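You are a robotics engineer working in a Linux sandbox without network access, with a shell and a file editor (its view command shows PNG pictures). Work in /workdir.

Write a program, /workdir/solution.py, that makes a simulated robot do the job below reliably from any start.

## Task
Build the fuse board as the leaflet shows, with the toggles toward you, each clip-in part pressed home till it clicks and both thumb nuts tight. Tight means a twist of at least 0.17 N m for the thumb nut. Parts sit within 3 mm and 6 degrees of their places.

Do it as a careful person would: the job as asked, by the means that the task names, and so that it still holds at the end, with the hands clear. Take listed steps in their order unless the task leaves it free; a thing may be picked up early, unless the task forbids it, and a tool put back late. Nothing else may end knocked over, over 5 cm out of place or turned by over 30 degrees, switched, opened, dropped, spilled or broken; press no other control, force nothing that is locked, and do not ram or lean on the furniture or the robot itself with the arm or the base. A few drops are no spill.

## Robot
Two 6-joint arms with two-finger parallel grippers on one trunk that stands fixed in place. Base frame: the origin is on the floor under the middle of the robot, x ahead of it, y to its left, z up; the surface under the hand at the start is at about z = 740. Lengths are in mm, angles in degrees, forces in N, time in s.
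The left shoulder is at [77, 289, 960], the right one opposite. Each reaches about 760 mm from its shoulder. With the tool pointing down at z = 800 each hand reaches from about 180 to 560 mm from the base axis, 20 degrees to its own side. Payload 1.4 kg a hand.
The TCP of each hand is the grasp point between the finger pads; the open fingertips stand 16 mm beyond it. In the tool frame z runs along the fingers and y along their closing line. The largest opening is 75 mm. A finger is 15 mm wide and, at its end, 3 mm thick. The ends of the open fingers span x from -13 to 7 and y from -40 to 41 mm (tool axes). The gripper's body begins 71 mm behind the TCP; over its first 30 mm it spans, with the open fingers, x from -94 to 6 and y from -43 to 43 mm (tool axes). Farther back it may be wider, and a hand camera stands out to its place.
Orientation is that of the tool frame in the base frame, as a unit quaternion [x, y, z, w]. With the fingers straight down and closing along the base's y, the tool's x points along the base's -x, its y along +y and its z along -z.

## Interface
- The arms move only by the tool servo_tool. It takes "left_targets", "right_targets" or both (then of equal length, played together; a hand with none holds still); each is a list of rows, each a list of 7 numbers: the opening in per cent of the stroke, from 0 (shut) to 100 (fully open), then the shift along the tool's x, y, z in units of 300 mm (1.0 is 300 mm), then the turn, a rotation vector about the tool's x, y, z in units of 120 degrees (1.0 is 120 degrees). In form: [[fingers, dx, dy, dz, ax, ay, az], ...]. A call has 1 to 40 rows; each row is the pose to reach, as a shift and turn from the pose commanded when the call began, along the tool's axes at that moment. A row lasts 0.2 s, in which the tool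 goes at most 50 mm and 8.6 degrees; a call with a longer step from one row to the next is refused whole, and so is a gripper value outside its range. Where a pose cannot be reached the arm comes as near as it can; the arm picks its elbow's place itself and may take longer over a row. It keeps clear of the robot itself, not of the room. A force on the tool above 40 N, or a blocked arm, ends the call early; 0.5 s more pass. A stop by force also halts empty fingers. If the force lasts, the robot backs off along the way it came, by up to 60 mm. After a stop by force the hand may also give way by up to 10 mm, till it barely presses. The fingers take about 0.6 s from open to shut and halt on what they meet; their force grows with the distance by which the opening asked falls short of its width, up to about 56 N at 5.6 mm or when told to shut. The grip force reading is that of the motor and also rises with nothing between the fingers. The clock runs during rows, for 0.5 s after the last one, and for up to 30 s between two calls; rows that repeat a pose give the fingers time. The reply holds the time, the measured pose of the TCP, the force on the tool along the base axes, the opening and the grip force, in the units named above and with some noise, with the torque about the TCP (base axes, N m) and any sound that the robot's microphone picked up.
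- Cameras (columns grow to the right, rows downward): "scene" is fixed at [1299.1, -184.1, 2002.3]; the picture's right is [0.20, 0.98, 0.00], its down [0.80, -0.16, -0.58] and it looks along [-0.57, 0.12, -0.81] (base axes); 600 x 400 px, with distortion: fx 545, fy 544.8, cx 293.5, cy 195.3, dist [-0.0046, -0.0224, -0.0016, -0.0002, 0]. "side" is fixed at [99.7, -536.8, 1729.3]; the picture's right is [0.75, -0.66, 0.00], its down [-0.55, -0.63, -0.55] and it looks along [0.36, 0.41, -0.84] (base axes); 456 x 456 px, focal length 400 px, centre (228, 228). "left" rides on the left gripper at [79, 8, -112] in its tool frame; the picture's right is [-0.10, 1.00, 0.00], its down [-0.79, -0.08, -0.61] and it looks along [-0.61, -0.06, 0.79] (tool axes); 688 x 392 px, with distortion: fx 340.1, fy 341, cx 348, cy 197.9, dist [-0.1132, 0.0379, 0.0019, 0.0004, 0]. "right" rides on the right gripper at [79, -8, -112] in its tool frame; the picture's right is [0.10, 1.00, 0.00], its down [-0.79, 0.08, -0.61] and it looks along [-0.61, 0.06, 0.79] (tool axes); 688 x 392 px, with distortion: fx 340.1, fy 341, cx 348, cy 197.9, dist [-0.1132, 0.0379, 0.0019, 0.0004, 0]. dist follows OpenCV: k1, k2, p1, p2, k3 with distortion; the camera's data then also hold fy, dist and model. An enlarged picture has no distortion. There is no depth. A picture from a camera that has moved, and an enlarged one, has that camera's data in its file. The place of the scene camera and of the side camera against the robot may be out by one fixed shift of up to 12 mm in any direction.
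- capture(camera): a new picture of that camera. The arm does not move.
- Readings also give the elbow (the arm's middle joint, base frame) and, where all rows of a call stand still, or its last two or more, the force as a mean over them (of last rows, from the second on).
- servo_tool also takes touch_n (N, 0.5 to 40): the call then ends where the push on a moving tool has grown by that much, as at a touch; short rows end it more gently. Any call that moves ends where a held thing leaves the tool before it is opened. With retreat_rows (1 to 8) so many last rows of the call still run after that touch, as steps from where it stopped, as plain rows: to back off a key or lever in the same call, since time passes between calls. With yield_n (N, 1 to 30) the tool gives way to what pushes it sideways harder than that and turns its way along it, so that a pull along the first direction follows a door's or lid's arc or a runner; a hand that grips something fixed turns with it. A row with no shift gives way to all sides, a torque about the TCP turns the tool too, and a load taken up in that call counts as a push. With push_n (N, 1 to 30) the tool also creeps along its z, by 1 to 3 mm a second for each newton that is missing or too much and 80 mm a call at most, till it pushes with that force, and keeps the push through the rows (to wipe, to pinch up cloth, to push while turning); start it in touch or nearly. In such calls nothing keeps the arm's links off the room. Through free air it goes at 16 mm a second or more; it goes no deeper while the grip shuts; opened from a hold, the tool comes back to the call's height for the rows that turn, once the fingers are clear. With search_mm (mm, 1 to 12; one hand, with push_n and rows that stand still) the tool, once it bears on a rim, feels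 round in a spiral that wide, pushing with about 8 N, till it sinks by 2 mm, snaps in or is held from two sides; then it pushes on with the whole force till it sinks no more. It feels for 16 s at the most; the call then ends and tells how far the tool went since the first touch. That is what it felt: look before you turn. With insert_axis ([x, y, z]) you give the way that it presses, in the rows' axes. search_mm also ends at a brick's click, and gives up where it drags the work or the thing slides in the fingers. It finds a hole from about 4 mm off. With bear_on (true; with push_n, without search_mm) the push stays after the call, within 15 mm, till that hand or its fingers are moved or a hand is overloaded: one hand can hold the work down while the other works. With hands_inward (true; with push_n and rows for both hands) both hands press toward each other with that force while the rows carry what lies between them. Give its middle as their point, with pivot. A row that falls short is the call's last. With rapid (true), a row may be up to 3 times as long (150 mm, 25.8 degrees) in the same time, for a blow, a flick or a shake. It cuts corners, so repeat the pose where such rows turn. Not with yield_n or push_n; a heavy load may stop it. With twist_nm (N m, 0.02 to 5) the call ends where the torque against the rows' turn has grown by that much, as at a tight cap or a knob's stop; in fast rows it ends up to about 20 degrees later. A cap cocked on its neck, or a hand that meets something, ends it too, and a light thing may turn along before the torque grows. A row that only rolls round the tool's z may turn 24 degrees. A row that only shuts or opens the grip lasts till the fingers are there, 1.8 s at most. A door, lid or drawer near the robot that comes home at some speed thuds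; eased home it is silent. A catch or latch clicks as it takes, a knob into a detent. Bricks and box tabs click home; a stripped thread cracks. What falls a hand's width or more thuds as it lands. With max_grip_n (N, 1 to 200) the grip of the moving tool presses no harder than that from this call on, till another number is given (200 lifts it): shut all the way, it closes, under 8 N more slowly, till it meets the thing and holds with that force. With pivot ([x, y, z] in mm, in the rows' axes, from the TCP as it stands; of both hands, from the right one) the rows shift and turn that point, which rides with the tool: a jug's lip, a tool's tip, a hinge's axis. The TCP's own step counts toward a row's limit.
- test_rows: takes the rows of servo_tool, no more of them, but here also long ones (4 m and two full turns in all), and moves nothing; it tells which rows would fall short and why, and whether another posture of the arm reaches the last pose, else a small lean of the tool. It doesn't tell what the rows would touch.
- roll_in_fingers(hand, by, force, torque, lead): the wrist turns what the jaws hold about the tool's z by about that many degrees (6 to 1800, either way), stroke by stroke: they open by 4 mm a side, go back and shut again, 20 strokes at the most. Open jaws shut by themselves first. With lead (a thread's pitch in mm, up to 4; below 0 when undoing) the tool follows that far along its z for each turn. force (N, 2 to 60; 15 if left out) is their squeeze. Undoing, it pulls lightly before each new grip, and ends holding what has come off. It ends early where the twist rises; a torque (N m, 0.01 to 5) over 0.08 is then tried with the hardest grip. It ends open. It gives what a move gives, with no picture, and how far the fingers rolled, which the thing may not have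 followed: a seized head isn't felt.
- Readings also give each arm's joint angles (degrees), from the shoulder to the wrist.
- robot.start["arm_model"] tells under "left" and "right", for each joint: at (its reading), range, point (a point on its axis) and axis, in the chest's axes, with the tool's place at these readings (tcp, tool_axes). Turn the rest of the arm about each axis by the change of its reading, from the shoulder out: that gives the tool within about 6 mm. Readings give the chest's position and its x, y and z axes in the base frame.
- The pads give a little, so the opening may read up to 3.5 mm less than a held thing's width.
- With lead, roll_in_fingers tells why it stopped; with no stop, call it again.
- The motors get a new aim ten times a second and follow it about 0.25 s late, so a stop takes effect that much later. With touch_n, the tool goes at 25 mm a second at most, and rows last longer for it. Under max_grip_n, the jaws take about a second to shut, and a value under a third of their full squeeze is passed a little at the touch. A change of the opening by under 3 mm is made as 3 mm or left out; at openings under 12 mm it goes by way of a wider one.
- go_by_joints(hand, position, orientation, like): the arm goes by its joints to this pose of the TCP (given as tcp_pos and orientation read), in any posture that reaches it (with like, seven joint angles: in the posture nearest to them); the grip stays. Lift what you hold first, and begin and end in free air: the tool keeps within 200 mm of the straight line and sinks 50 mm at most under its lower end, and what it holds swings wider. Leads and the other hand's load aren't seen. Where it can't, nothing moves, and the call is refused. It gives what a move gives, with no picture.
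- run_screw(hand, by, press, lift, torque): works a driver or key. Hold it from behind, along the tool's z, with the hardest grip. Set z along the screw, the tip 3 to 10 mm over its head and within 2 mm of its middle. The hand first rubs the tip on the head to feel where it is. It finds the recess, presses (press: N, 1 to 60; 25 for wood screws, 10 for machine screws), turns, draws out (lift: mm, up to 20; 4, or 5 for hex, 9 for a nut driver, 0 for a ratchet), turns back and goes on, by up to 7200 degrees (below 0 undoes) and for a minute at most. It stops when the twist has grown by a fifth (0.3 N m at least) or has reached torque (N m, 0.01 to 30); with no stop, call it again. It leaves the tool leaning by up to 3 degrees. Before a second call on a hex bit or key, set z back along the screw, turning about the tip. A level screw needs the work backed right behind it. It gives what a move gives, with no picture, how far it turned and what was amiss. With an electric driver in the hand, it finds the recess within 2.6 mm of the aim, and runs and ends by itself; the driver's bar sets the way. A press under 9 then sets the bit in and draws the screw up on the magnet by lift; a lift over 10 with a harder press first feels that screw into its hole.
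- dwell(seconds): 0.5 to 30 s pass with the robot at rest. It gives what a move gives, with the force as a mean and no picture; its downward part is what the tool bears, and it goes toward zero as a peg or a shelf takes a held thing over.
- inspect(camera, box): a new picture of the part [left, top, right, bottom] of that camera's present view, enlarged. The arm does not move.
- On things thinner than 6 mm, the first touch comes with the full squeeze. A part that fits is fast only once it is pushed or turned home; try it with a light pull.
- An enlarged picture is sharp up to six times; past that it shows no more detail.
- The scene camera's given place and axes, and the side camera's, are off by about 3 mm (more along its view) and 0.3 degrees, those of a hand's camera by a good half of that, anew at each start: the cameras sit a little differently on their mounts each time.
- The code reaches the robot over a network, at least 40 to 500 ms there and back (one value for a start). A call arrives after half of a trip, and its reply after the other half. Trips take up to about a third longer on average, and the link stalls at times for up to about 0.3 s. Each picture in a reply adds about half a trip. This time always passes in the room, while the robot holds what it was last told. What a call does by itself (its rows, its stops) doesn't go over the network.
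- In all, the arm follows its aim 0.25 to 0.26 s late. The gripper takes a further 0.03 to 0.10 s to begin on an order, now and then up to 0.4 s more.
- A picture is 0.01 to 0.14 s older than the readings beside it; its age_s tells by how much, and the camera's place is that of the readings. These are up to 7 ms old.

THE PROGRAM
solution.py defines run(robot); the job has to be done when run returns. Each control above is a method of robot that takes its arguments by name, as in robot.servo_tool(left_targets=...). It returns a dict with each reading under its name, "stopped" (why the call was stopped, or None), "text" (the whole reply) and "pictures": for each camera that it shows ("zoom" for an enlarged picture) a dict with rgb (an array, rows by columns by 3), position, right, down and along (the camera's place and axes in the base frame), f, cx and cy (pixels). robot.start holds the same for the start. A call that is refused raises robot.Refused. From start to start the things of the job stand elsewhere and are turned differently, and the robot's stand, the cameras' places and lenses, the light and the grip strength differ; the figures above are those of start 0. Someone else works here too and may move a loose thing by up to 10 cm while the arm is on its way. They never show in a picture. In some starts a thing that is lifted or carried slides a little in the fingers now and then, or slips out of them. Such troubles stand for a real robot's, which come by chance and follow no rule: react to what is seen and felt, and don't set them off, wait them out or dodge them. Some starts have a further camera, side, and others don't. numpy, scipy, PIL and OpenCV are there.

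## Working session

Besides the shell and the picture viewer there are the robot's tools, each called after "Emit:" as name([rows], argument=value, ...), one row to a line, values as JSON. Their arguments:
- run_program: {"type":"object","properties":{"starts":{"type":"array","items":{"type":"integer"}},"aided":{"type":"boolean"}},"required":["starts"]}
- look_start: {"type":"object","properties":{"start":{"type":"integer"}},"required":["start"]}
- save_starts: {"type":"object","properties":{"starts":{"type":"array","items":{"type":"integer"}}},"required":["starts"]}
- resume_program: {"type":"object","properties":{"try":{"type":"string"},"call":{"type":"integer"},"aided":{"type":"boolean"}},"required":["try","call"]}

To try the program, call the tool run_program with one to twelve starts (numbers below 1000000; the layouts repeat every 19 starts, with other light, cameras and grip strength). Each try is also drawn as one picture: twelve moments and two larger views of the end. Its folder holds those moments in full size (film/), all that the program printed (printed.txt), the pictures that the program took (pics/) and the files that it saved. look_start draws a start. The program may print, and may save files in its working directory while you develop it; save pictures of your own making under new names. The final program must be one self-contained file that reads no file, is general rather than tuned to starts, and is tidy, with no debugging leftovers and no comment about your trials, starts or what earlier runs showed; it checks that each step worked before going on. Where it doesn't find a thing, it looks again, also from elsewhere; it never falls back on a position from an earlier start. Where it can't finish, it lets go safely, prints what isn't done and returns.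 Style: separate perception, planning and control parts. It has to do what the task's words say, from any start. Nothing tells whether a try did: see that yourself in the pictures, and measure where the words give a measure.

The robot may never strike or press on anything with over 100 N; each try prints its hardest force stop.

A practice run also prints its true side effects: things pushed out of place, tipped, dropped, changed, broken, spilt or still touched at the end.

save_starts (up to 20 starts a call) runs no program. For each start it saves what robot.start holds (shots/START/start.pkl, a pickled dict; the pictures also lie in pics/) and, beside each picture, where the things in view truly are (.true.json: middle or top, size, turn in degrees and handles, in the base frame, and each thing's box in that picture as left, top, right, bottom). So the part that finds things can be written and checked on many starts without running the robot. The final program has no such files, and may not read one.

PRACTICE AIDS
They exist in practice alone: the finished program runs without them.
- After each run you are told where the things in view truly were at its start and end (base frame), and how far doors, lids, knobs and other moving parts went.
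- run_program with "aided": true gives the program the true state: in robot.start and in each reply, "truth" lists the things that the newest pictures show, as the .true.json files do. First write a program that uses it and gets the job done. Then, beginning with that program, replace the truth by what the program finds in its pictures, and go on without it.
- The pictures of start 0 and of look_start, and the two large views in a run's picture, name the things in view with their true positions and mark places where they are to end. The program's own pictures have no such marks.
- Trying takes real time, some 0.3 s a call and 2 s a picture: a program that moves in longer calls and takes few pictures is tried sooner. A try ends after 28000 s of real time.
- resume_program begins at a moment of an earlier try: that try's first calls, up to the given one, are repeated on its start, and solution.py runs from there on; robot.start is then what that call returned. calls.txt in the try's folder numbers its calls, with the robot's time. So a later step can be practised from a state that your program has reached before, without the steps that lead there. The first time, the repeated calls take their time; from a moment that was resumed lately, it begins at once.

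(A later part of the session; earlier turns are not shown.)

```bash
cd /workdir; cat src/60_planning.py
```

```text
# ======================================================================================
# Planning: room, routes and viewpoints
# ======================================================================================

FINGER_GAP = 6          # between each open finger and the part
ROUTE_ROOM = 22


def gaps(points, obstacles, limit):
    """How far points are from some placed shapes, up to a limit."""
    flat = points.reshape(-1, 3)
    result = np.full(len(flat), float(limit))
    low, high = flat.min(0, initial=1e4), flat.max(0, initial=-1e4)
    for shape, frame in obstacles:
        corners = apply(frame, shape.corners)
        start, end = corners.min(0) - limit, corners.max(0) + limit
        if np.all(start < high) and np.all(end > low):
            near = np.nonzero(flat[:, 2] < end[2])[0]
            for axis in (1, 0):
                near = near[(flat[near, axis] > start[axis]) & (flat[near, axis] < end[axis])]
            result[near] = np.minimum(result[near], shape.gaps(apply(inverse(frame), flat[near]), limit))
    return result.reshape(points.shape[:-1])


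def clearances(arm, postures, openings, obstacles, limit, load=None):
    """The room round an arm in each of some postures, with each of its openings and any points that it carries."""
    result = np.zeros(len(postures))
    openings = np.broadcast_to(openings, (len(postures), np.shape(openings)[-1]))
    for start in range(0, len(postures), 100):
        chunk = slice(start, start + 100)
        frames = arm.model.frames(postures[chunk])
        points = [hand_points(frames[:, 6], column) for column in openings[chunk].T]
        room = [HAND_ROOM] * len(points) + [np.full(len(skin), 8) for _, skin in LINK_POINTS]
        points += [apply(frames[:, index], skin) for index, skin in LINK_POINTS]
        if load is not None:
            points, room = points + [apply(frames[:, 6], load)], room + [np.zeros(len(load))]
        points = np.concatenate(points, 1)
        result[chunk] = (np.minimum(gaps(points, obstacles, limit + 8), points[..., 2] - TABLE) - np.concatenate(room)).min(1)
    return np.minimum(result, limit)


def posture_costs(arm, postures):
    """Postures near a joint's limit cost more, those beyond it without end."""
    margins = arm.model.margins(postures)
    return np.where(margins.min(-1) > 2.5, np.sum(np.clip(1 - margins / 14, 0, 1) ** 2, -1) * 2, np.inf)


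def plan_route(arm, start, goal, opening, obstacles, load=None):
    """Postures that lead from one posture to another with room to spare."""
    def room_along(path):
        dense = np.vstack([np.linspace(a, b, int(np.abs(b - a).max() / 3) + 2) for a, b in zip(path, path[1:])])
        away = [np.abs(dense - end).max(1) for end in (start, goal)]
        needed = np.minimum(ROUTE_ROOM, np.minimum(*(room - 3 + .7 * far for room, far in zip(ends, away))))
        return np.min(clearances(arm, dense, [opening], obstacles, ROUTE_ROOM, load) - needed)

    def raised(posture, height):
        return arm.model.solve(shift(height * Z) @ arm.model.tool(posture))

    ends = clearances(arm, np.array([start, goal]), [opening], obstacles, ROUTE_ROOM, load)
    paths = [[]] + [[raised(start, height), raised(goal, height)] for height in (30, 70, 120)]
    paths += [[start + lift, goal + lift] for lift in np.outer((8, 16, 28), [0, -1, .3, .3, 0, 0])]
    random = np.random.default_rng(0)
    for spread in np.linspace(8, 35, 60):
        detour = random.normal(size=6) * spread - [0, spread, 0, 0, 0, 0]
        paths.append([start + share * (goal - start) + detour for share in random.uniform((0, .6), (.4, 1))])
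    best, most = None, -12
    for path in paths:
        if all(arm.model.margins(via).min() > 1 for via in path):
            room = room_along([start, *path, goal])
            if room > most:
                best, most = path, room
            if room >= 0:
                break
    if best is None:
        raise Trouble(f'the {arm.name} arm finds no free way')
    return [*best, goal]


def plan_approach(arm, tool, opening, obstacles, ways=None, load=None):
    """A pose in the clear from which a straight move leads to a tool pose: along the tool, from above, or between."""
    ways = unit(np.linspace(-tool[:3, 2], Z, 4)) if ways is None else ways
    lengths = np.arange(8, 121, 8)
    starts = pose(tool[:3, :3], tool[:3, 3] + lengths[:, None, None] * ways).reshape(-1, 4, 4)
    postures = arm.model.solve(starts)
    costs, room = posture_costs(arm, postures), np.zeros(len(starts))
    room[np.isfinite(costs)] = clearances(arm, postures[np.isfinite(costs)], [opening], obstacles, 16, load)
    costs, room = costs.reshape(len(lengths), -1), room.reshape(len(lengths), -1)
    tightest = np.minimum.accumulate(np.minimum(room, 6))
    costs = np.maximum.accumulate(costs) + 3 * (1 - tightest / 6) ** 2 + 6 * (1 - room / 16) + np.abs(lengths - 40)[:, None] / 50
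    if not np.isfinite(costs).any():
        raise Trouble(f'the {arm.name} hand has no straight way in')
    return starts[np.argmin(costs + np.arange(len(ways)) * .1)]


def plan_viewpoint(arm, target, distance, obstacles, avoid=(), load=None):
    """A posture from which the hand's camera has a free sight of a point, from a side not yet used."""
    toward = heading(target[:2] - (60, 300 * arm.side))
    yaws, leans, stretches = (grid.ravel() for grid in np.meshgrid(np.arange(-100, 101, 20), np.arange(-24, 49, 12), (1, 1.2, 1.5, 1.9, 2.4)))
    turns = pointing_down(toward + yaws, leans)
    eye, sight = CAMERA_MOUNTS[arm.side][:3, 3], rot_y(-22) @ Z
    tools = pose(turns, target - (turns @ (eye + np.outer(distance * stretches, sight))[..., None])[..., 0])
    postures = arm.model.solve(tools)
    costs = posture_costs(arm, postures) + 3 * (stretches - 1) + (leans / 30) ** 2 + norm(postures - arm.joints) / 80
    eyes = tools[:, :3, 3] + turns @ eye
    for used in avoid:
        costs += 6 * np.clip(1 - angle_between(eyes - target, used - target) / 45, 0, 1)
    best = np.isfinite(costs)
    room = clearances(arm, postures[best], [arm.opening], obstacles, 30, load)
    lines = target + np.linspace(.1, 1, 30)[:, None, None] * (eyes[best] - target)
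    hidden = gaps(lines, obstacles, 5).min(0) < 4
    costs = costs[best] + 4 * hidden + np.where(room > 18, (30 - room) / 12, np.inf)
    if not np.isfinite(costs).any():
        raise Trouble(f'the {arm.name} camera has no viewpoint')
    return postures[best][costs.argmin()]


# ======================================================================================
# Planning: grips, and how a part gets to its seat
# ======================================================================================

PAD = np.array([(x, 0, z) for z in range(-3, 16, 2) for x in range(5, -24, -2) if x > -6.5 - (16 - z) * .84])


@dataclass
class Grips:
    """Tool poses in a part's frame, the widths that they hold and what speaks against each."""
    tools: np.ndarray
    widths: np.ndarray
    costs: np.ndarray

    def __getitem__(self, index):
        return Grips(self.tools[index], self.widths[index], self.costs[index])


@functools.cache
def grips_of(kind):
    turns = (rot_y(np.arange(0, 360, 7.5))[:, None] @ rot_z([0, 180])).reshape(-1, 3, 3)
    fingers = np.vstack([solid.skin(12) for solid in finger_solids(1, 0)])
    found = []
    for faces in kind.faces:
        half = np.array(faces.half)
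        spots = [np.linspace(-extent, extent, min(7, int(extent / 2.2) * 2 + 1)) * (extent > 3) for extent in half + [0, 1]]
        tools = pose(turns[:, None], [(u, 0, v) for u in spots[0] for v in spots[1]]).reshape(-1, 4, 4) @ shift(1, 0, -9)
        pads = apply(tools, PAD)[..., ::2]
        touching = np.prod(np.clip((half - np.abs(pads)) / 3, 0, 1), -1)
        areas = 4 * touching.sum(1) * max(1, 8 / half[0])
        axes = pose(np.c_[faces.along, faces.across, np.cross(faces.along, faces.across)], faces.centre)
        middles = np.einsum('nk,nkc->nc', touching, pads) / (touching.sum(1)[:, None] + 1e-9)
        levers = np.abs(middles - apply(inverse(axes), kind.shape.middle)[::2]) / np.maximum(half, 12)
        keep = areas > 24
        tools, costs = axes @ tools[keep], 60 / areas[keep] + levers[keep] ** 2 @ [1, .2]
        points = np.vstack([(fingers + [0, faces.width / 2 + 3, 0]) * [1, s, 1] for s in (1, -1)] + [HAND_POINTS[HAND_SIDES == 0]])
        room = np.concatenate([kind.hull.gaps(apply(chunk, points).reshape(-1, 3), 4).reshape(len(chunk), -1).min(1)
                               for chunk in np.array_split(tools, 8)])
        found.append((tools[room > 2], np.full(np.sum(room > 2), faces.width), costs[room > 2]))
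    return Grips(*map(np.concatenate, zip(*found)))


def reaching_costs(arm, tools):
    """The postures for some grips from above with level fingers, and what each costs before obstacles are counted."""
    level = (np.abs(tools[..., 2, 1]) < .08) & (tools[..., 2, 2] < -.25)
    postures = np.full(level.shape + (6,), np.nan)
    postures[level] = arm.model.solve(tools[level])
    lowest = (tools[..., 2, :3] @ hand_shape(STROKE).corners[-8:].T).min(-1) + tools[..., 2, 3]
    costs = posture_costs(arm, postures) + 1.5 * (1 + tools[..., 2, 2]) + (postures[..., 4] / 90 - 1) ** 2
    return postures, np.where(level & (lowest > TABLE + 8) & np.isfinite(costs), costs, np.inf)


def holding_costs(arm, grips, frames, obstacles):
    """What each grip costs an arm with the part at each of some poses."""
    postures, costs = reaching_costs(arm, frames[:, None] @ grips.tools)
    able = np.isfinite(costs + grips.costs)
    widths = np.broadcast_to(grips.widths, able.shape)[able]
    room = clearances(arm, postures[able], np.add.outer(widths, [-3, 2 * FINGER_GAP]), obstacles, 6)
    costs[able] += np.where(room > .8, 2 * (1 - room / 6) ** 2, np.inf)
    return costs + grips.costs


@dataclass
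class Move:
    """Take a part with one arm and grip, then seat it, set it down, or hand it to the other arm's grip."""
    cost: float
    action: str
    arm: object
    grip: Grips
    start: np.ndarray
    goal: np.ndarray
    second_grip: Grips = None


class Options:
    """The grips with which one arm can hold a part at a pose, each with the best of the part's equal turns."""

    def __init__(self, arm, grips, frames, costs):
        self.arm, self.index = arm, np.nonzero(np.isfinite(costs.min(0)))[0]
        self.grips = Grips(grips.tools, grips.widths, costs.min(0))[self.index]
        self.frames = frames[costs.argmin(0)][self.index]

    @classmethod
    def at(cls, arm, kind, grips, frame, obstacles):
        return cls(arm, grips, frame @ kind.twins, holding_costs(arm, grips, frame @ kind.twins, obstacles))


def plan_direct(kind, taking, seat, obstacles):
    grips = taking.grips
    costs = holding_costs(taking.arm, grips, seat @ kind.twins, obstacles)
    if np.isfinite(costs).any():
        twin, best = np.unravel_index(costs.argmin(), costs.shape)
        return Move(costs[twin, best], 'seat', taking.arm, grips[best], taking.frames[best], seat @ kind.twins[twin])


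def plan_station(kind, taking, seating, stations, obstacles):
    """Set the part down where a grip that can seat it is to be had."""
    legs, bound = (taking, seating), np.zeros(len(stations))
    for leg in legs:
        some = leg.grips[np.argsort(leg.grips.costs)[::len(leg.grips.costs) // 150 + 1]]
        bound += (reaching_costs(leg.arm, stations[:, None] @ some.tools)[1] + some.costs).min(1)
    moves = []
    for station in stations[np.argsort(bound)[:min(24, np.isfinite(bound).sum())]]:
        down, up = (holding_costs(leg.arm, leg.grips, station[None], obstacles)[0] for leg in legs)
        best = down.argmin()
        if np.isfinite(down[best] + up.min()):
            moves.append(Move(down[best] + up.min() + 1, 'set down', taking.arm, taking.grips[best], taking.frames[best], station))
        if len(moves) == 4:
            break
    return min(moves, key=lambda move: move.cost, default=None)


HANDOVER_POSES = pose(Rotation.random(1200, random_state=0).as_matrix()[:, None],
                      [(340, 0, 940), (410, 0, 940), (380, 80, 960), (380, -80, 960)]).reshape(-1, 4, 4)


def hands_room(first, second):
    """The room between two hands on one part while either opens and draws back."""
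    room = np.inf
    for still, moving in ((first, second), (second, first)):
        points = np.vstack([hand_points(inverse(still.tools) @ moving.tools @ shift(0, 0, -back), moving.widths + gap)
                            for back, gap in ((0, 0), (0, 2 * FINGER_GAP), (25, 2 * FINGER_GAP))])
        room = min(room, np.min(hand_shape(round(still.widths)).gaps(points, 20) - np.tile(HAND_ROOM, 3)))
    return room


def plan_handover(kind, taking, seating, obstacles):
    """Pass the part through the air to a grip of the other arm that can seat it."""
    def marks(grips):
        return apply(grips.tools, [(0, 0, 12), (-12, 0, -5), (-30, 0, -30), (-50, 0, -90), (84, 0, -118)]).swapaxes(0, 1)

    apart = np.array([norm(a[:, None] - b) for a, b in zip(marks(taking.grips), marks(seating.grips))])
    crowding = np.clip(1 - apart / np.array([28, 45, 90, 180, 110])[:, None, None], 0, 1)
    totals = taking.grips.costs[:, None] + seating.grips.costs + 12 * np.sum(crowding ** 2, 0)
    totals += np.random.default_rng(0).uniform(0, .6, totals.shape)
    moves = []
    for pair in np.argsort(totals, axis=None)[:400]:
        given, taken = np.unravel_index(pair, totals.shape)
        holds = ((taking.arm, taking.grips[given]), (seating.arm, seating.grips[taken]))
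        room = hands_room(holds[0][1], holds[1][1])
        if room < 7:
            continue
        frames = HANDOVER_POSES @ shift(-kind.shape.middle)
        postures = [arm.model.solve(frames @ grip.tools) for arm, grip in holds]
        costs = sum(posture_costs(arm, joints) + norm((joints - arm.home) / [90, 90, 90, 150, 90, 150]) ** 2 / 2
                    for (arm, _), joints in zip(holds, postures))
        for best in np.argsort(costs)[:min(5, np.isfinite(costs).sum())]:
            links = [arm.model.body(joints[best], STROKE)[:-1] for (arm, _), joints in zip(holds, postures)]
            if all(clearances(arm, joints[best][None], [STROKE], obstacles + other, 25)[0] >= 25
                   for (arm, _), joints, other in zip(holds, postures, links[::-1])):
                cost = holds[0][1].costs + holds[1][1].costs + costs[best] + 25 / room
                moves.append(Move(cost, 'hand over', taking.arm, holds[0][1], taking.frames[given], frames[best], holds[1][1]))
                break
        if len(moves) == 30:
            break
    return min(moves, key=lambda move: move.cost, default=None)


def free_stations(kind, area, obstacles):
    """Poses in which a part can lie by itself in an area of the table."""
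    (near, _), (right, left) = area + np.array([1, -1]) * (kind.shape.radius * .8 + 10)
    spots = np.array([(x, y, TABLE) for x in np.arange(max(near, 240), 620, 35) for y in np.arange(right, left, 35)])
    spots = spots[norm(np.abs(spots[:, :2]) - (60, 300)) < 560]
    room = gaps(spots + 5 * Z, obstacles, 120)
    chosen = []
    for spot in spots[np.argsort(-room)][:np.sum(room > kind.shape.radius * .6 + 12)]:
        if all(norm(spot - other) > 65 for other in chosen):
            chosen.append(spot)
    yaws = range(0, 360, 15) if len(kind.twins) < 3 else range(0, 360, 30)
    stations = np.array([pose(rot_z(yaw), spot) @ rest for spot in chosen[:16] for yaw in yaws for rest in kind.rests]).reshape(-1, 4, 4)
    return stations[gaps(apply(stations, kind.skin), obstacles, 20).min(1, initial=20) > 15]


def plan_move(kind, takings, arms, seat, area, obstacles):
    """The cheapest next move toward a seat, or none."""
    takings = [taking for taking in takings if len(taking.frames)]
    moves = [plan_direct(kind, taking, seat, obstacles) for taking in takings]
    if takings and not any(move and move.cost < 6 for move in moves):
        seatings = [Options.at(arm, kind, grips_of(kind), seat, obstacles) for arm in arms]
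        stations = free_stations(kind, area, obstacles)
        for taking, seating in itertools.product(takings, (seating for seating in seatings if len(seating.frames))):
            moves.append(plan_station(kind, taking, seating, stations, obstacles))
            if taking.arm is not seating.arm and kind.shape.radius > 35:
                moves.append(plan_handover(kind, taking, seating, obstacles))
    return min(filter(None, moves), key=lambda move: move.cost, default=None)
```

```bash
cd /workdir; cat src/70_control.py src/75_eyes.py src/80_job.py
```

```text
# ======================================================================================
# Control: one arm
# ======================================================================================

ROW_TIME = .2
AIM_LIMITS = JOINT_LIMITS + [.3, -.3] - np.outer(np.arange(6) == 2, (6, 0))
FAST, STEADY, SLOW = 200, 90, 25        # mm per second


class Friction:
    """How far each joint's aim must lead for it to move: a band whose middle and half width are learnt."""

    def __init__(self):
        self.band = np.array([[0, .3], [-.2, 1.45], [-.2, 1.05], [0, 1.2], [0, 1], [0, .78]])
        self.doubt = np.tile(np.eye(2) * .04, (6, 1, 1))

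    def lead(self, ways):
        return self.band[:, 0] + ways * self.band[:, 1]

    def drift(self, middle, width=0):
        self.doubt[:, 0, 0] += np.square(middle)
        self.doubt[:, 1, 1] += np.square(width)

    def learn(self, joint, way, lead, noise):
        row = np.array([1, way])
        gain = self.doubt[joint] @ row / (row @ self.doubt[joint] @ row + noise ** 2)
        self.band[joint] += gain * np.clip(lead - row @ self.band[joint], -1.5, 1.5)
        self.doubt[joint] -= np.outer(gain, row @ self.doubt[joint])


def reading_of(reply, name):
    return pose(Rotation.from_quat(reply[f'{name}_orientation']).as_matrix(), reply[f'{name}_tcp_pos'])


class Arm:
    """An arm with soft, sticky joints. 'Joints' are true angles, 'motors' their readings, 'aim' their command."""

    def __init__(self, robot, name, calibration):
        self.robot, self.name, self.side, self.calibration = robot, name, SIDES[name], calibration
        self.friction = Friction()
        self.motors, self.slack = None, np.zeros(6)
        self.read(robot.start)
        self.aim, self.aim_known = self.motors.copy(), False
        self.opening, self.squeeze = STROKE, 200
        self.home = solve_joints(self.side, pose(pointing_down(20 * self.side), (290, 400 * self.side, 985)))
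        self.held, self.hold, self.held_width = None, None, 0       # a part, the tool's pose in its frame, and the opening

    def read(self, reply):
        motors = np.array(reply[f'{self.name}_joint angles'], float)[[0, 1, 3, 4, 5, 6]]
        place = tool_pose(self.side, motors)[:3, 3]
        slopes = jacobian(self.side, motors, place)[:3]
        motors += slopes.T @ np.linalg.solve(slopes @ slopes.T + 9 * np.eye(3), reply[f'{self.name}_tcp_pos'] - place)
        if self.motors is not None:
            self.slack = np.clip(self.slack + (motors - self.motors) / np.maximum(GEAR_PLAY, .1), -1, 1)
        self.motors, self.reply, self.width = motors, reply, reply[f'{self.name}_width']

    @property
    def model(self):
        return self.calibration.models[self.side]

    @property
    def joints(self):
        return self.model.joints(self.motors, self.slack)

    @property
    def tool(self):
        return self.model.tool(self.joints)

    @property
    def camera(self):
        return self.tool @ self.model.mount

    def body(self):
        return self.model.body(self.joints, self.width)

    def posture(self, tool):
        joints = self.model.solve(tool)
        if self.model.margins(joints).min() <= 0:
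            raise Trouble(f'the {self.name} hand cannot reach a pose')
        return joints

    def sighted(self, view):
        """Give a picture of the hand's camera its true pose. Its own readings are the newest."""
        self.motors = solve_joints(self.side, view.frame @ inverse(CAMERA_MOUNTS[self.side]))
        view.frame = self.camera
        view.blockers = [(hand_in_view(round(self.width + (2 if self.held else 0))), self.tool)]

    def anchor(self):
        """Make the command known again by naming a pose outright; only in free air."""
        tool = tool_pose(self.side, self.motors)
        try:
            self.read(self.robot.go_by_joints(hand=self.name, position=tool[:3, 3].tolist(),
                                              orientation=Rotation.from_matrix(tool[:3, :3]).as_quat().tolist(),
                                              like=np.insert(self.motors, 2, 0).tolist()))
        except self.robot.Refused:
            return
        self.aim, self.aim_known = solve_joints(self.side, tool), True

    def send(self, aims, openings=None, **options):
        """Play a list of aims as rows. Returns all that the robot said."""
        openings = np.broadcast_to(self.opening if openings is None else openings, len(aims))
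        rows, last = [], self.aim
        for aim, opening in zip(np.clip(aims, *AIM_LIMITS.T), openings):
            step = untwist(inverse(tool_pose(self.side, last)) @ tool_pose(self.side, aim))
            count = int(max(norm(step[:3]) / 46, norm(step[3:]) / 8)) + 1
            rows += [(between, opening) for between in np.linspace(last, aim, count + 1)[1:]]
            last = aim
        said = ''
        while rows:
            tools = inverse(tool_pose(self.side, self.aim)) @ tool_pose(self.side, [aim for aim, _ in rows[:40]])
            steps = untwist(tools)
            count = np.argmax(np.r_[norm(steps[:, 3:]) > 115, True] | np.r_[norm(steps[:, :3]) > 290, True])
            batch, rows = rows[:count], rows[count:]
            targets = np.c_[[opening / STROKE * 100 for _, opening in batch], steps[:count, :3] / 300, steps[:count, 3:] / 120]
            self.read(self.robot.servo_tool(**{f'{self.name}_targets': targets.tolist()}, **options))
            self.aim, self.opening = batch[-1]
            said += self.reply['text']
            if self.reply['stopped']:
                self.aim, self.aim_known = self.motors.copy(), False
                raise Trouble(self.reply['stopped'])
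        return said

    def aims_along(self, path, speed):
        """Aims that carry the joints through some postures, and the way that each joint goes last."""
        path = np.vstack([self.joints, *path])
        dense = np.vstack([path[:1]] + [np.linspace(a, b, int(np.abs(b - a).max() / 3) + 2)[1:] for a, b in zip(path, path[1:])])
        tools = tool_pose(self.side, dense)
        steps = untwist(inverse(tools[:-1]) @ tools[1:])
        lengths = np.r_[0, np.cumsum(np.max([norm(steps[:, :3]), 5.5 * norm(steps[:, 3:]), 5 * np.abs(np.diff(dense, axis=0)).max(1)], 0))]
        count = int(lengths[-1] / speed / ROW_TIME) + 1
        pace = np.r_[.6, np.ones(count), (.6, .3, .12) if speed > SLOW else ()]
        marks = np.cumsum(pace) / pace.sum() * lengths[-1]
        goals = np.transpose([np.interp(marks, lengths, column) for column in dense.T])
        aims, ways, farthest, run = [], np.zeros(6), path[0].copy(), np.zeros(6)
        for goal in goals:
            moves = ((goal - farthest) * ways > 0) | (np.abs(goal - farthest) > .1)
            turned = np.where(moves, np.sign(goal - farthest), ways)
            run = np.where(turned == ways, run, 0) + np.abs(goal - farthest) * moves
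            ways, farthest = turned, np.where(moves, goal, farthest)
            lead = self.friction.lead(ways) + self.model.play * ways - self.model.offsets
            if not aims:
                aims.append(np.where(ways != 0, path[0] + lead, self.aim))
            aims.append(np.where(ways != 0, farthest + lead, self.aim))
        return aims + aims[-1:], ways * (run > .5)

    def follow(self, path, speed=FAST, opening=None, free=True):
        """Go through some postures; in free air, learn from where the joints come to rest."""
        before = self.motors
        aims, ways = self.aims_along(path, speed)
        said = self.send(aims, opening)
        travel = min(np.abs(self.motors - before).max(), 40)
        self.friction.drift(.04 + .004 * travel, .02 + .002 * travel)
        self.slack = np.where(ways != 0, ways, self.slack)
        for joint in np.nonzero(ways * free)[0]:
            self.friction.learn(joint, ways[joint], self.aim[joint] - self.motors[joint], .06 if speed <= SLOW else .15)
        return said

    def line(self, tool, start=None):
        """Postures along the straight way to a tool pose."""
        start = self.tool if start is None else start
        step = untwist(inverse(start) @ tool)
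        count = int(max(norm(step[:3]) / 20, norm(step[3:]) / 8)) + 1
        return [self.posture(start @ twist(step * share)) for share in np.arange(1, count + 1) / count]

    def move(self, tool, speed=STEADY, **options):
        return self.follow(self.line(tool), speed, **options)

    def settle(self, tool, run_up, tolerance=.6, tries=4, point=(0, 0, 0)):
        """Come to rest at a pose exactly. Joints at rest jump when they start, so each try takes a run-up."""
        goal = self.posture(tool)
        back = np.nan_to_num(self.model.solve(shift(run_up) @ tool) - goal)
        back = np.where(back < 0, -1, 1) * np.maximum(np.abs(back), .8)
        for _ in range(tries):
            miss = untwist(shift(-np.array(point)) @ inverse(tool) @ self.tool @ shift(point))
            if norm(miss[:3]) < tolerance and norm(miss[3:]) < tolerance:
                break
            self.follow([goal + back], STEADY, free=False)
            self.follow([goal], SLOW)

    def grip(self, opening, squeeze=None):
        """Move the fingers alone."""
        options = {} if squeeze in (None, self.squeeze) else {'max_grip_n': squeeze}
        self.squeeze = squeeze or self.squeeze
        return self.send([self.aim] * 4, opening, **options)

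    def lean(self, force, point):
        """The change of aim that makes the tool push with a force at a point."""
        return jacobian(self.side, self.joints, point)[:3].T @ force / JOINT_STIFFNESS * 180 / np.pi


# ======================================================================================
# Control: the cameras
# ======================================================================================

TABLE_SPOTS = np.array([(x, y, TABLE) for x in np.linspace(240, 700, 20) for y in np.linspace(-480, 480, 41)])


def cube_round(point, radius):
    return point + radius * np.vstack([np.eye(3), -np.eye(3)])


class Cameras:
    """Takes pictures and gives each its true pose, its colour balance and what of the robot hides its sight."""

    def __init__(self, robot, arms):
        self.robot, self.arms = robot, {arm.name: arm for arm in arms}
        self.wide = {name: View(picture) for name, picture in robot.start['pictures'].items()}
        self.fixed = [name for name in self.wide if name not in self.arms]
        self.corrections = {name: np.eye(4) for name in self.fixed}
        self.balances = {name: wood_balance(view.colours(TABLE_SPOTS)) for name, view in self.wide.items()}

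    def take(self, name, points=None, closest=4):
        """A picture, enlarged round some points if they are given."""
        wide, arm = self.wide[name], self.arms.get(name)
        if arm:
            wide.frame = arm.camera
        box = None if points is None else wide.box_round(points, closest)
        if box is None or box[2] - box[0] > .85 * wide.size[0]:
            view = View(self.robot.capture(camera=name)['pictures'][name])
        else:
            view = View(self.robot.inspect(camera=name, box=box)['pictures']['zoom'])
        view.camera, view.balance = name, self.balances[name]
        if arm:
            arm.sighted(view)
        else:
            view.frame = self.corrections[name] @ view.frame
        view.blockers += [thing for other in self.arms.values() if other is not arm for thing in other.body()]
        return view

    def rebalance(self, views, known):
        """Set each camera's colour balance by the table top in its pictures."""
        for name in {view.camera for view in views}:
            own = [view for view in views if view.camera == name]
            colours = np.vstack([view.colours(TABLE_SPOTS[Swatch(view, known).at(TABLE_SPOTS) != UNSEEN]) for view in own])
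            self.balances[name][:] = wood_balance(colours)
            for view in own:
                view.slopes.clear()


# ======================================================================================
# The scene: what is known about the things on the table, and how it is kept true
# ======================================================================================

# Bearing from the shoulder, distance from it, height, yaw and lean of a hand that looks over its half of the table.
LOOKOUTS = ((25, 250, 1040, 0, 8), (-5, 260, 1080, 0, 14), (-35, 280, 1080, 0, 14),
            (-10, 330, 960, 70, -10), (10, 330, 960, -70, -10), (-20, 400, 1030, 30, 14))
GOOD_FIT = .38


@dataclass(eq=False)
class Part:
    kind: Kind
    frame: np.ndarray
    seated: bool = False

    @property
    def middle(self):
        return apply(self.frame, self.kind.shape.middle)

    @property
    def corners(self):
        return apply(self.frame, self.kind.hull.corners)


class Scene:
    def __init__(self, robot):
        self.calibration = Calibration(pose(rot_z(-90), (480, 0, TABLE)))
        self.arms = [Arm(robot, name, self.calibration) for name in SIDES]
        self.cameras = Cameras(robot, self.arms)
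        self.leaflet = self.board @ shift(0, 170, 0)
        self.parts = []

    @property
    def board(self):
        return self.calibration.board

    @property
    def area(self):
        """The part of the bench round the board where things can lie."""
        return self.board[:2, 3:] + [[-300, 400], [-600, 600]]

    def other(self, arm):
        return self.arms[arm is self.arms[0]]

    def placed(self, without):
        for arm in self.arms:
            if arm.held:
                arm.held.frame = arm.tool @ inverse(arm.hold)
        return [part for part in self.parts if part is not without]

    def obstacles(self, without=None):
        return ([(BOARD_HULL, self.board), (LEAFLET.hull, self.leaflet), (TRUNK, np.eye(4))]
                + [(part.kind.hull, part.frame) for part in self.placed(without)])

    def scenery(self, without=None):
        return [(BOARD, self.board), (LEAFLET.shape, self.leaflet)] + [(part.kind.shape, part.frame) for part in self.placed(without)]

    def travel(self, arm, posture, opening=None):
        load = arm.held and apply(inverse(arm.hold), arm.held.kind.skin)
        obstacles = self.obstacles(arm.held) + self.other(arm).body()
        arm.follow(plan_route(arm, arm.joints, posture, max(arm.width, opening or 0), obstacles, load), opening=opening)

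    def park(self, arm):
        if np.abs(arm.joints - arm.home).max() > 8:
            self.travel(arm, arm.home)

    def sight_board(self, arm, view, doubt):
        """Fit the board in a hand's picture and let that improve the calibration."""
        fit = fit_pose([view], BOARD, self.board, doubt * np.array([9, 9, 9, 2.5, 2.5, 2.5]), pivot=view.frame)
        fit = fit_pose([view], BOARD, fit.frame, (3, 3, 3, 1, 1, 1), pivot=fit.frame, count=600)
        if fit.score > .4 and fit.points > 150:
            self.calibration.add(arm.side, arm.motors, arm.slack, view.frame, fit)
            return True
        return False

    def calibrate(self):
        for arm in self.arms:
            arm.anchor()
            self.park(arm)
        fit = find_board(self.cameras.take('scene', cube_round(np.array([480, 0, TABLE]), 330)))
        self.calibration.restart(pose(rot_z(heading(fit.frame[:3, 0])), (*fit.frame[:2, 3], TABLE)))
        self.leaflet = self.board @ shift(0, 170, 0)
        for arm in self.arms:
            eyes, seen = [], 0
            while seen < 6 and len(eyes) < 10:
                target = self.board[:3, 3] + 20 * Z
                self.travel(arm, plan_viewpoint(arm, target, max(220, 340 - 30 * seen), self.obstacles(), eyes))
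                view = self.cameras.take(arm.name)
                eyes.append(view.frame[:3, 3])
                seen += self.sight_board(arm, view, max(.25, 1 / (1 + seen)))
            self.park(arm)
        for name in self.cameras.fixed:
            view = self.cameras.take(name, apply(self.board, BOARD.corners))
            fit = fit_pose([view], BOARD, self.board, (8, 8, 8, .3, .3, .3), pivot=view.frame)
            if fit.score > GOOD_FIT:
                self.cameras.corrections[name] = self.board @ inverse(fit.frame)

    def overview(self):
        """Pictures of the whole table from the fixed cameras and from both hands."""
        views = []
        for name in self.cameras.fixed:
            for x, y in itertools.product((-115, 175), (-400, 0, 400)):
                tile = self.board[:3, 3] + (x, y, 0) + list(itertools.product((-170, 170), (-230, 230), (0, 70)))
                views.append(self.cameras.take(name, tile, 6))
        for arm in self.arms:
            for bearing, distance, height, yaw, lean in LOOKOUTS:
                place = (60, 300 * arm.side, height) + rot_z(bearing * arm.side) @ X * distance
                posture = arm.model.solve(pose(pointing_down((bearing + yaw) * arm.side, lean), place))
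                if arm.model.margins(posture).min() > 1:
                    self.travel(arm, posture)
                    views.append(self.cameras.take(arm.name))
            self.park(arm)
        return views

    def take_stock(self):
        views = self.overview()
        known = [(BOARD_HULL, self.board), (TRUNK, np.eye(4))]
        self.cameras.rebalance(views, known)
        survey = Survey(views, known)
        self.leaflet = find_leaflet(survey.best_views(LEAFLET.shape, self.board @ shift(0, 225, 0), 5), self.board)
        survey.accept(LEAFLET, self.leaflet)
        self.parts = [Part(kind, frame) for kind, frame, _ in survey.find_all([kind for kind, _ in ASSEMBLY], self.area)]

    def match(self, view, part, frame, spread, pivot=None):
        """Fit a part to a picture. Returns how well edges and colour agree, and the pose."""
        others = self.scenery(part)
        fit = fit_pose([view], part.kind.shape, frame, spread, others, pivot)
        enough = min(1, fit.points / 40)
        return fit.score * enough * min(1, .4 + key_share(view, part.kind, fit.frame, others)), fit.frame

    def relocate(self, part, view):
        """Bring a loose part's pose up to date from a close picture. Returns whether it is still about where it was."""
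        kind, middle = part.kind, shift(part.middle)
        guesses = [part.frame]
        if not kind.round:
            guesses += [middle @ pose(rot_z(180)) @ inverse(middle) @ part.frame, part.frame @ pose(rot_z(180))]
        guesses = [guess for index, guess in enumerate(guesses) if all(distance_between(kind, guess, other) > 1 for other in guesses[:index])]
        for doubt in (4, 12):
            spread = (doubt, doubt, 1.5, .4, .4, .01 if kind.round else 2 + doubt)
            matches = [self.match(view, part, guess, spread) for guess in guesses]
            score, frame = max(matches, key=lambda match: match[0] + .03 * (match is matches[0]))
            if score > GOOD_FIT:
                stayed = distance_between(kind, frame, part.frame) < 9
                part.frame = frame
                return stayed
        raise Lost(f'the {kind.name} is not where it was')

    def refit_held(self, arm, view):
        """Measure how a part sits in the fingers."""
        part = arm.held
        for doubt in (1, 3):
            spread = np.array([2.5, 1, 2.5, 1.2, 4, 1.2]) * (doubt, 1, doubt, 1, doubt, 1)
            score, frame = self.match(view, part, arm.tool @ inverse(arm.hold), spread, arm.tool @ shift(0, 0, 8))
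            if score > .3:
                arm.hold = inverse(frame) @ arm.tool
                return
        raise Trouble(f'the {part.kind.name} does not sit in the fingers as it should')

    def board_in(self, view):
        """The board's pose as one picture of a hand shows it, with the parts that are on it."""
        seated = [part for part in self.parts if part.seated]
        loose = [(part.kind.shape, part.frame) for part in self.placed(None) if not part.seated]
        fit = fit_pose([view], BOARD, self.board, (1.2, 1.2, 1.2, .25, .25, .25), loose + [(part.kind.shape, part.frame) for part in seated],
                       view.frame, 700)
        return fit.frame if fit.score > .3 else self.board
```

```bash
cd /workdir; cat src/90_hands.py dev/hooks.py dev/exp8.py dev/resume.py dev/build.sh
```

```text
# ======================================================================================
# Control: taking, passing, setting down and seating parts
# ======================================================================================

class Handler:
    def __init__(self, scene):
        self.scene, self.cameras = scene, scene.cameras

    def look_at_held(self, arm):
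        if abs(arm.width - arm.held_width) > 4.5:
            part, arm.held = arm.held, None
            raise Lost(f'the {part.kind.name} has slipped from the fingers')
        self.scene.refit_held(arm, self.cameras.take(arm.name, apply(arm.tool @ inverse(arm.hold), arm.held.kind.hull.corners), 2.5))

    def reach(self, arm, hover, goal, tolerance):
        """Go straight from a pose in the clear to a goal, again from there if the hand lands too far off."""
        run_up = hover[:3, 3] - goal[:3, 3]
        for _ in range(4):
            arm.settle(hover, 12 * unit(run_up), tolerance / 2)
            arm.move(goal, 40)
            miss = untwist(inverse(goal) @ arm.tool)
            if norm(miss[:3]) < tolerance:
                return
            arm.move(hover, free=False)
        raise Trouble(f'the {arm.name} hand does not get where it should')

    def close_on(self, arm, part, hold, width):
        arm.grip(0, part.kind.squeeze)
        if abs(arm.width + 1 - width) > 4:
            raise Trouble(f'the fingers did not close on the {part.kind.name} as they should')
        arm.held, arm.hold, arm.held_width = part, hold, arm.width

    def let_go(self, arm):
        """Open the fingers and draw them back. Returns the part."""
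        part, opening = arm.held, min(STROKE, arm.width + 1 + 2 * FINGER_GAP)
        part.frame, arm.held = arm.tool @ inverse(arm.hold), None
        arm.grip(opening)
        obstacles = self.scene.obstacles() + self.scene.other(arm).body()
        arm.move(plan_approach(arm, arm.tool, opening, obstacles), 50, free=False)
        return part

    def lift(self, arm):
        load = apply(inverse(arm.hold), arm.held.kind.skin)
        arm.move(plan_approach(arm, arm.tool, arm.width, self.scene.obstacles(arm.held), Z[None], load), 50, free=False)

    def take(self, part, move):
        scene, arm = self.scene, move.arm
        hold, opening = inverse(part.frame) @ move.start @ move.grip.tools, min(STROKE, move.grip.widths + 2 * FINGER_GAP)
        scene.park(scene.other(arm))
        hover = plan_approach(arm, part.frame @ hold, opening, scene.obstacles())
        scene.travel(arm, arm.posture(hover), opening)
        before = part.frame
        if not scene.relocate(part, self.cameras.take(arm.name)):
            raise Trouble(f'the {part.kind.name} lies otherwise than was thought')
        goal = min(part.frame @ part.kind.twins @ hold, key=lambda tool: norm(untwist(inverse(before @ hold) @ tool)))
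        self.reach(arm, shift(hover[:3, 3] - (before @ hold)[:3, 3]) @ goal, goal, 2)
        self.close_on(arm, part, inverse(part.frame) @ goal, move.grip.widths)
        self.lift(arm)
        self.look_at_held(arm)

    def hover_over(self, arm, frame):
        """Carry the held part to a place straight above a pose. Returns the height."""
        load = apply(inverse(arm.hold), arm.held.kind.skin)
        hover = plan_approach(arm, frame @ arm.hold, arm.width, self.scene.obstacles(arm.held), Z[None], load)
        self.scene.travel(arm, arm.posture(hover))
        self.look_at_held(arm)
        return hover[2, 3] - (frame @ arm.hold)[2, 3]

    def set_down(self, arm, frame):
        height = self.hover_over(arm, frame)
        arm.settle(shift(height * Z) @ frame @ arm.hold, 12 * Z, 1.5)
        arm.move(shift(8 * Z) @ frame @ arm.hold, 50)
        arm.move(shift(-2 * Z) @ frame @ arm.hold, SLOW, free=False)
        part = self.let_go(arm)
        part.frame = frame
        self.scene.relocate(part, self.cameras.take(arm.name))

    def hand_over(self, giver, frame, grip):
        scene, taker, part = self.scene, self.scene.other(giver), giver.held
        scene.travel(giver, giver.posture(frame @ giver.hold))
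        self.look_at_held(giver)
        opening, back = min(STROKE, grip.widths + 2 * FINGER_GAP), shift(0, 0, -45)
        scene.travel(taker, taker.posture(giver.tool @ inverse(giver.hold) @ grip.tools @ back), opening)
        frame = giver.tool @ inverse(giver.hold)
        score, seen = scene.match(self.cameras.take(taker.name), part, frame, (3, 3, 3, 1.5, 1.5, 1.5))
        goal = (seen if score > .3 else frame) @ grip.tools
        self.reach(taker, goal @ back, goal, 2)
        self.close_on(taker, part, grip.tools, grip.widths)
        giver.held = None
        giver.grip(min(STROKE, giver.width + 1 + 2 * FINGER_GAP))
        giver.move(giver.tool @ back, 50, free=False)
        scene.park(giver)
        self.look_at_held(taker)

    def seat(self, arm, seat):
        """Seat the held part; the seat is given in the board's frame."""
        scene, part = self.scene, arm.held
        scene.park(scene.other(arm))
        beside = [(other.kind.hull, other.frame) for other in scene.parts if other.seated]
        snug = gaps(apply(scene.board @ shift(-1.5 * X) @ seat, part.kind.skin), beside, 1).min() < 0 and part.kind.shape.radius < 80
        aside = shift(4 * snug * X)
        height = self.hover_over(arm, scene.board @ aside @ seat)
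        board = scene.board_in(self.cameras.take(arm.name))

        def tool(offset):
            return board @ shift(offset) @ seat @ arm.hold

        arm.settle(tool((4 * snug, 0, height)), 12 * Z)
        arm.move(tool((4 * snug, 0, 16)), 40)
        board = scene.board_in(self.cameras.take(arm.name))
        arm.move(tool((-.5 * snug, 0, 13)), SLOW, free=not snug)
        arm.move(tool((-.5 * snug, 0, -2)), SLOW, free=False)
        self.press(arm, board @ seat)
        self.let_go(arm)
        part.frame, part.seated = scene.board @ seat, True

    def press(self, arm, frame):
        rest = arm.aim
        for force in (4, 8, 12, 16, 20, 25, 30):
            said = arm.send(np.linspace(arm.aim, rest + arm.lean(-force * Z, apply(frame, arm.held.kind.shape.middle)), 4)[[1, 2, 3, 3, 3]])
            if 'click' in said:
                break
        arm.send(np.linspace(arm.aim, rest, 5)[1:])


# ---------------- development hooks ----------------
import pickle,time,sys,traceback,re
np.set_printoptions(precision=1,suppress=True,linewidth=220)
_DBG=open('dbg.txt','w',buffering=1)
def dbg(*a): print(*a,file=_DBG)
LOG=[];STATE={'n':0,'calls':0,'truth':{}}
def dump(view):
    return dict(png=cv2.imencode('.png',view.raw)[1],f=view.f,centre=view.centre,valid=cv2.imencode('.png',view.valid)[1],frame=view.frame,balance=view.balance.copy(),size=view.size,margin=view.margin,
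                blockers=[([(s.paint,s.corners) for s in sh.solids],fr) for sh,fr in view.blockers],name=view.camera)
def overlay(view,things,tag,others=()):
    im=np.clip(view.raw[...,::-1]*view.balance[::-1]*115,0,255).astype('u1')
    for (shape,frame),col in zip(things,[(0,0,255),(0,255,0),(255,0,255)]*9):
        try: o=Outline(view,shape,frame,others)
        except Exception: continue
        for p in o.pixels: cv2.circle(im,tuple(np.round(p*16).astype(int)),10,col,-1,cv2.LINE_AA,4)
    STATE['n']+=1;cv2.putText(im,tag,(4,im.shape[0]-6),0,.5,(0,255,255),1);cv2.imwrite('v%03d.jpg'%STATE['n'],im);return 'v%03d'%STATE['n']
def wrap(cls,name,after=None,before=None):
    old=getattr(cls,name) if not isinstance(cls,dict) else cls[name]
    def new(*a,**k):
        pre=before(*a,**k) if before else None
        r=old(*a,**k)
        if after: after(r,pre,*a,**k)
        return r
    if isinstance(cls,dict): cls[name]=new
    else: setattr(cls,name,new)
def save(): pickle.dump(LOG,open('log.pkl','wb'))
class Counting:
    def __init__(s,robot): s.robot=robot;s.start=robot.start;s.Refused=robot.Refused
    def __getattr__(s,n):
        f=getattr(s.robot,n)
        def g(**k):
            STATE['calls']+=1;r=f(**k)
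            extra=[l for l in r.get('text','').split('\n') if not re.match(r'(time_s|left_|right_|chest)',l) and l.strip()]
            if n not in('capture','inspect') and extra: dbg('      said[%d]'%STATE['calls'],' | '.join(extra)[:300])
            for t in r.get('truth') or []:
                if isinstance(t,dict): STATE['truth'][t['name'],round(t['centre'][0]/20),round(t['centre'][1]/20)]=t
            return r
        return g
KN={k.name:k for k,_ in ASSEMBLY}
def checkpoint(scene):
    st=dict(cal=(scene.calibration.first_board,scene.calibration.values,scene.calibration.sightings),leaflet=scene.leaflet,corr=scene.cameras.corrections,bal=scene.cameras.balances,
            wide={n:dump(v) for n,v in scene.cameras.wide.items()},parts=[(p.kind.name,{k:v for k,v in vars(p).items() if k!='kind'}) for p in scene.parts],
            arms=[({k:v for k,v in vars(a).items() if k not in('robot','calibration','friction','held','reply')},vars(a.friction),a.held and scene.parts.index(a.held)) for a in scene.arms])
    pickle.dump(st,open('ck%d.pkl'%STATE['calls'],'wb'));dbg('CHECKPOINT',STATE['calls'],'t',scene.arms[0].reply['time_s'])
def undump(d):
    v=View.__new__(View);v.raw=cv2.imdecode(d['png'],1);v.valid=cv2.imdecode(d['valid'],0);v.slopes={}
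    for k in ('f','centre','frame','balance','size','margin'): setattr(v,k,d[k])
    v.camera=v.name=d['name'];v.blockers=[(Shape([Solid(p,*np.split(c,2)) for p,c in sh]),fr) for sh,fr in d['blockers']];return v
def restore(robot,blob,calls):
    import base64,zlib
    st=pickle.loads(zlib.decompress(base64.b85decode(blob)));scene=Scene.__new__(Scene);C=scene.calibration=Calibration(st['cal'][0]);C.values,C.sightings=st['cal'][1:];C.models,C.board=C.unpack(C.values)
    scene.leaflet=st['leaflet'];scene.parts=[Part(KN[n],**d) for n,d in st['parts']];scene.arms=[]
    for d,fr,h in st['arms']:
        a=Arm.__new__(Arm);vars(a).update(d);a.robot=robot;a.calibration=C;a.friction=Friction();vars(a.friction).update(fr);a.held=None if h is None else scene.parts[h];a.reply={'time_s':0};scene.arms.append(a)
    c=scene.cameras=Cameras.__new__(Cameras);c.robot=robot;c.arms={a.name:a for a in scene.arms};c.wide={n:undump(d) for n,d in st['wide'].items()};c.fixed=[n for n in c.wide if n not in c.arms];c.corrections=st['corr'];c.balances=st['bal']
    STATE['calls']=calls;return scene
def r2(a): return np.round(a,2).tolist()
VERB=1
def _fol(r,pre,self,path,speed=FAST,*a,**k):
    if VERB>1: dbg('      follow',self.name[0],speed,'miss',r2(self.joints-path[-1]),self.tool[:3,3]-self.model.tool(path[-1])[:3,3])
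wrap(Arm,'follow',_fol)
wrap(Arm,'settle',lambda r,pre,self,tool,*a,**k: dbg('    settle',(STATE['calls']-pre)//2,untwist(inverse(tool)@self.tool)),lambda *a,**k:STATE['calls'])
wrap(Arm,'grip',lambda r,pre,self,*a,**k: dbg('    grip',self.name,a,self.width,self.reply[self.name+'_gripper_force']))
wrap(Handler,'reach',lambda r,pre,self,arm,hover,goal,*a: dbg('    reach',untwist(inverse(goal)@arm.tool),'q',arm.joints.round()))
def _m(r,pre,self,view,part,frame,spread,pivot=None):
    P=pivot if pivot is not None else shift(part.middle)
    dbg('    match',part.kind.name,'%.2f key %.2f'%(r[0],key_share(view,part.kind,r[1],self.scenery(part))),untwist(inverse(P)@r[1]@inverse(frame)@P),overlay(view,[(part.kind.shape,r[1])],part.kind.name,self.scenery(part)))
wrap(Scene,'match',_m)
wrap(Scene,'board_in',lambda r,pre,self,view: dbg('    board',untwist(inverse(self.board)@r),overlay(view,[(BOARD,r)],'board',self.scenery()[1:])))
wrap(Scene,'overview',lambda r,pre,self: STATE.__setitem__('views',r))
def _ts(r,pre,self,*a,**k):
    pickle.dump([('survey',dump(v)) for v in STATE['views']]+[('board',self.board,self.calibration.values)],open('survey%d.pkl'%STATE['calls'],'wb'))
    dbg('stock',[(p.kind.name[:2]+p.kind.name.split()[-1][:2],*p.middle[:2].round().astype(int).tolist()) for p in self.parts if not p.seated])
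wrap(Scene,'take_stock',_ts)
VERB=2
def press(self,arm,frame):
    rest=arm.aim;off=lambda:untwist(inverse(frame)@arm.tool@inverse(arm.hold))
    dbg('    landed',off(),arm.reply[arm.name+'_ft_force'])
    for force in (4,8,12,16,20,25,30):
        said=arm.send(np.linspace(arm.aim,rest+arm.lean(-force*Z,apply(frame,arm.held.kind.shape.middle)),4)[[1,2,3,3,3]])
        dbg('    press',force,off(),arm.reply[arm.name+'_ft_force'],arm.width)
        if 'click' in said: break
    arm.send(np.linspace(arm.aim,rest,5)[1:]);dbg('    eased',off(),arm.reply[arm.name+'_ft_force'])
Handler.press=press
def install(scene,H,kind,seat):
    part=None
    for it in range(6):
        holder=[a for a in scene.arms if a.held];ms=[]
        for p in [part] if part else [p for p in scene.parts if p.kind is kind and not p.seated]:
            obs=scene.obstacles(p)
            if holder: a=holder[0];tk=[Options(a,Grips(a.hold[None],np.array([a.width+1]),np.zeros(1)),p.frame[None],np.zeros((1,1)))]
            else: tk=[Options.at(a,kind,grips_of(kind),p.frame,obs) for a in scene.arms]
            m=plan_move(kind,tk,scene.arms,scene.board@seat,scene.area,obs)
            if m: ms.append((m.cost,m,p))
        if not ms: dbg('NO PLAN',kind.name);return
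        c,m,part=min(ms,key=lambda m:m[0]);dbg('MOVE',kind.name,m.arm.name,m.action,'%.1f'%c,'grip',m.grip.tools[:3,3],m.grip.tools[:3,2],m.grip.tools[:3,0],m.grip.widths,'goal',m.goal[:3,3])
        if not holder:
            try: H.take(part,m)
            except Trouble as e:
                if 'otherwise' in str(e): dbg(e);continue
                raise
        if m.action=='seat':
            H.seat(m.arm,inverse(scene.board)@m.goal);v=scene.cameras.take(m.arm.name);B=scene.board_in(v)
            sc,F=scene.match(v,part,B@inverse(scene.board)@part.frame,(2,2,2,2,2,2));dbg('  SEATED?',untwist(inverse(seat)@inverse(B)@F));return
        if m.action=='set down': H.set_down(m.arm,m.goal)
        else: H.hand_over(m.arm,m.goal,m.second_grip)
def run(robot):
    robot=Counting(robot)
    if 'BLOB' in globals(): scene=restore(robot,BLOB,CALLS)
    else:
        global VERB
        VERB=1;scene=Scene(robot);scene.calibrate();scene.take_stock();VERB=2
    H=Handler(scene)
    for i,(kind,seat) in enumerate(ASSEMBLY):
        if i not in STEPS: continue
        checkpoint(scene);dbg('STEP',i,kind.name)
        install(scene,H,kind,seat)
    checkpoint(scene)
STEPS=range(0,9)
import sys,pickle,zlib,base64,numpy as np,cv2
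# resume.py runs/NNN/ckN.pkl [python lines] -> dev/blob.py
st=pickle.load(open(sys.argv[1],'rb'))
for d in st['wide'].values(): d['png']=cv2.imencode('.png',np.zeros((4,4,3),'u1'))[1]
n=int(sys.argv[1].split('ck')[-1][:-4])
open('/workdir/dev/blob.py','w').write('BLOB=%r\nCALLS=%d\n'%(base64.b85encode(zlib.compress(pickle.dumps(st))),n)+'\n'.join(sys.argv[2:])+'\n')
#!/bin/bash
# build.sh [extra files]: solution.py = src/*.py + extras
cd /workdir; cat src/*.py "$@" > solution.py; python3 -m py_compile solution.py && wc -l solution.py
```

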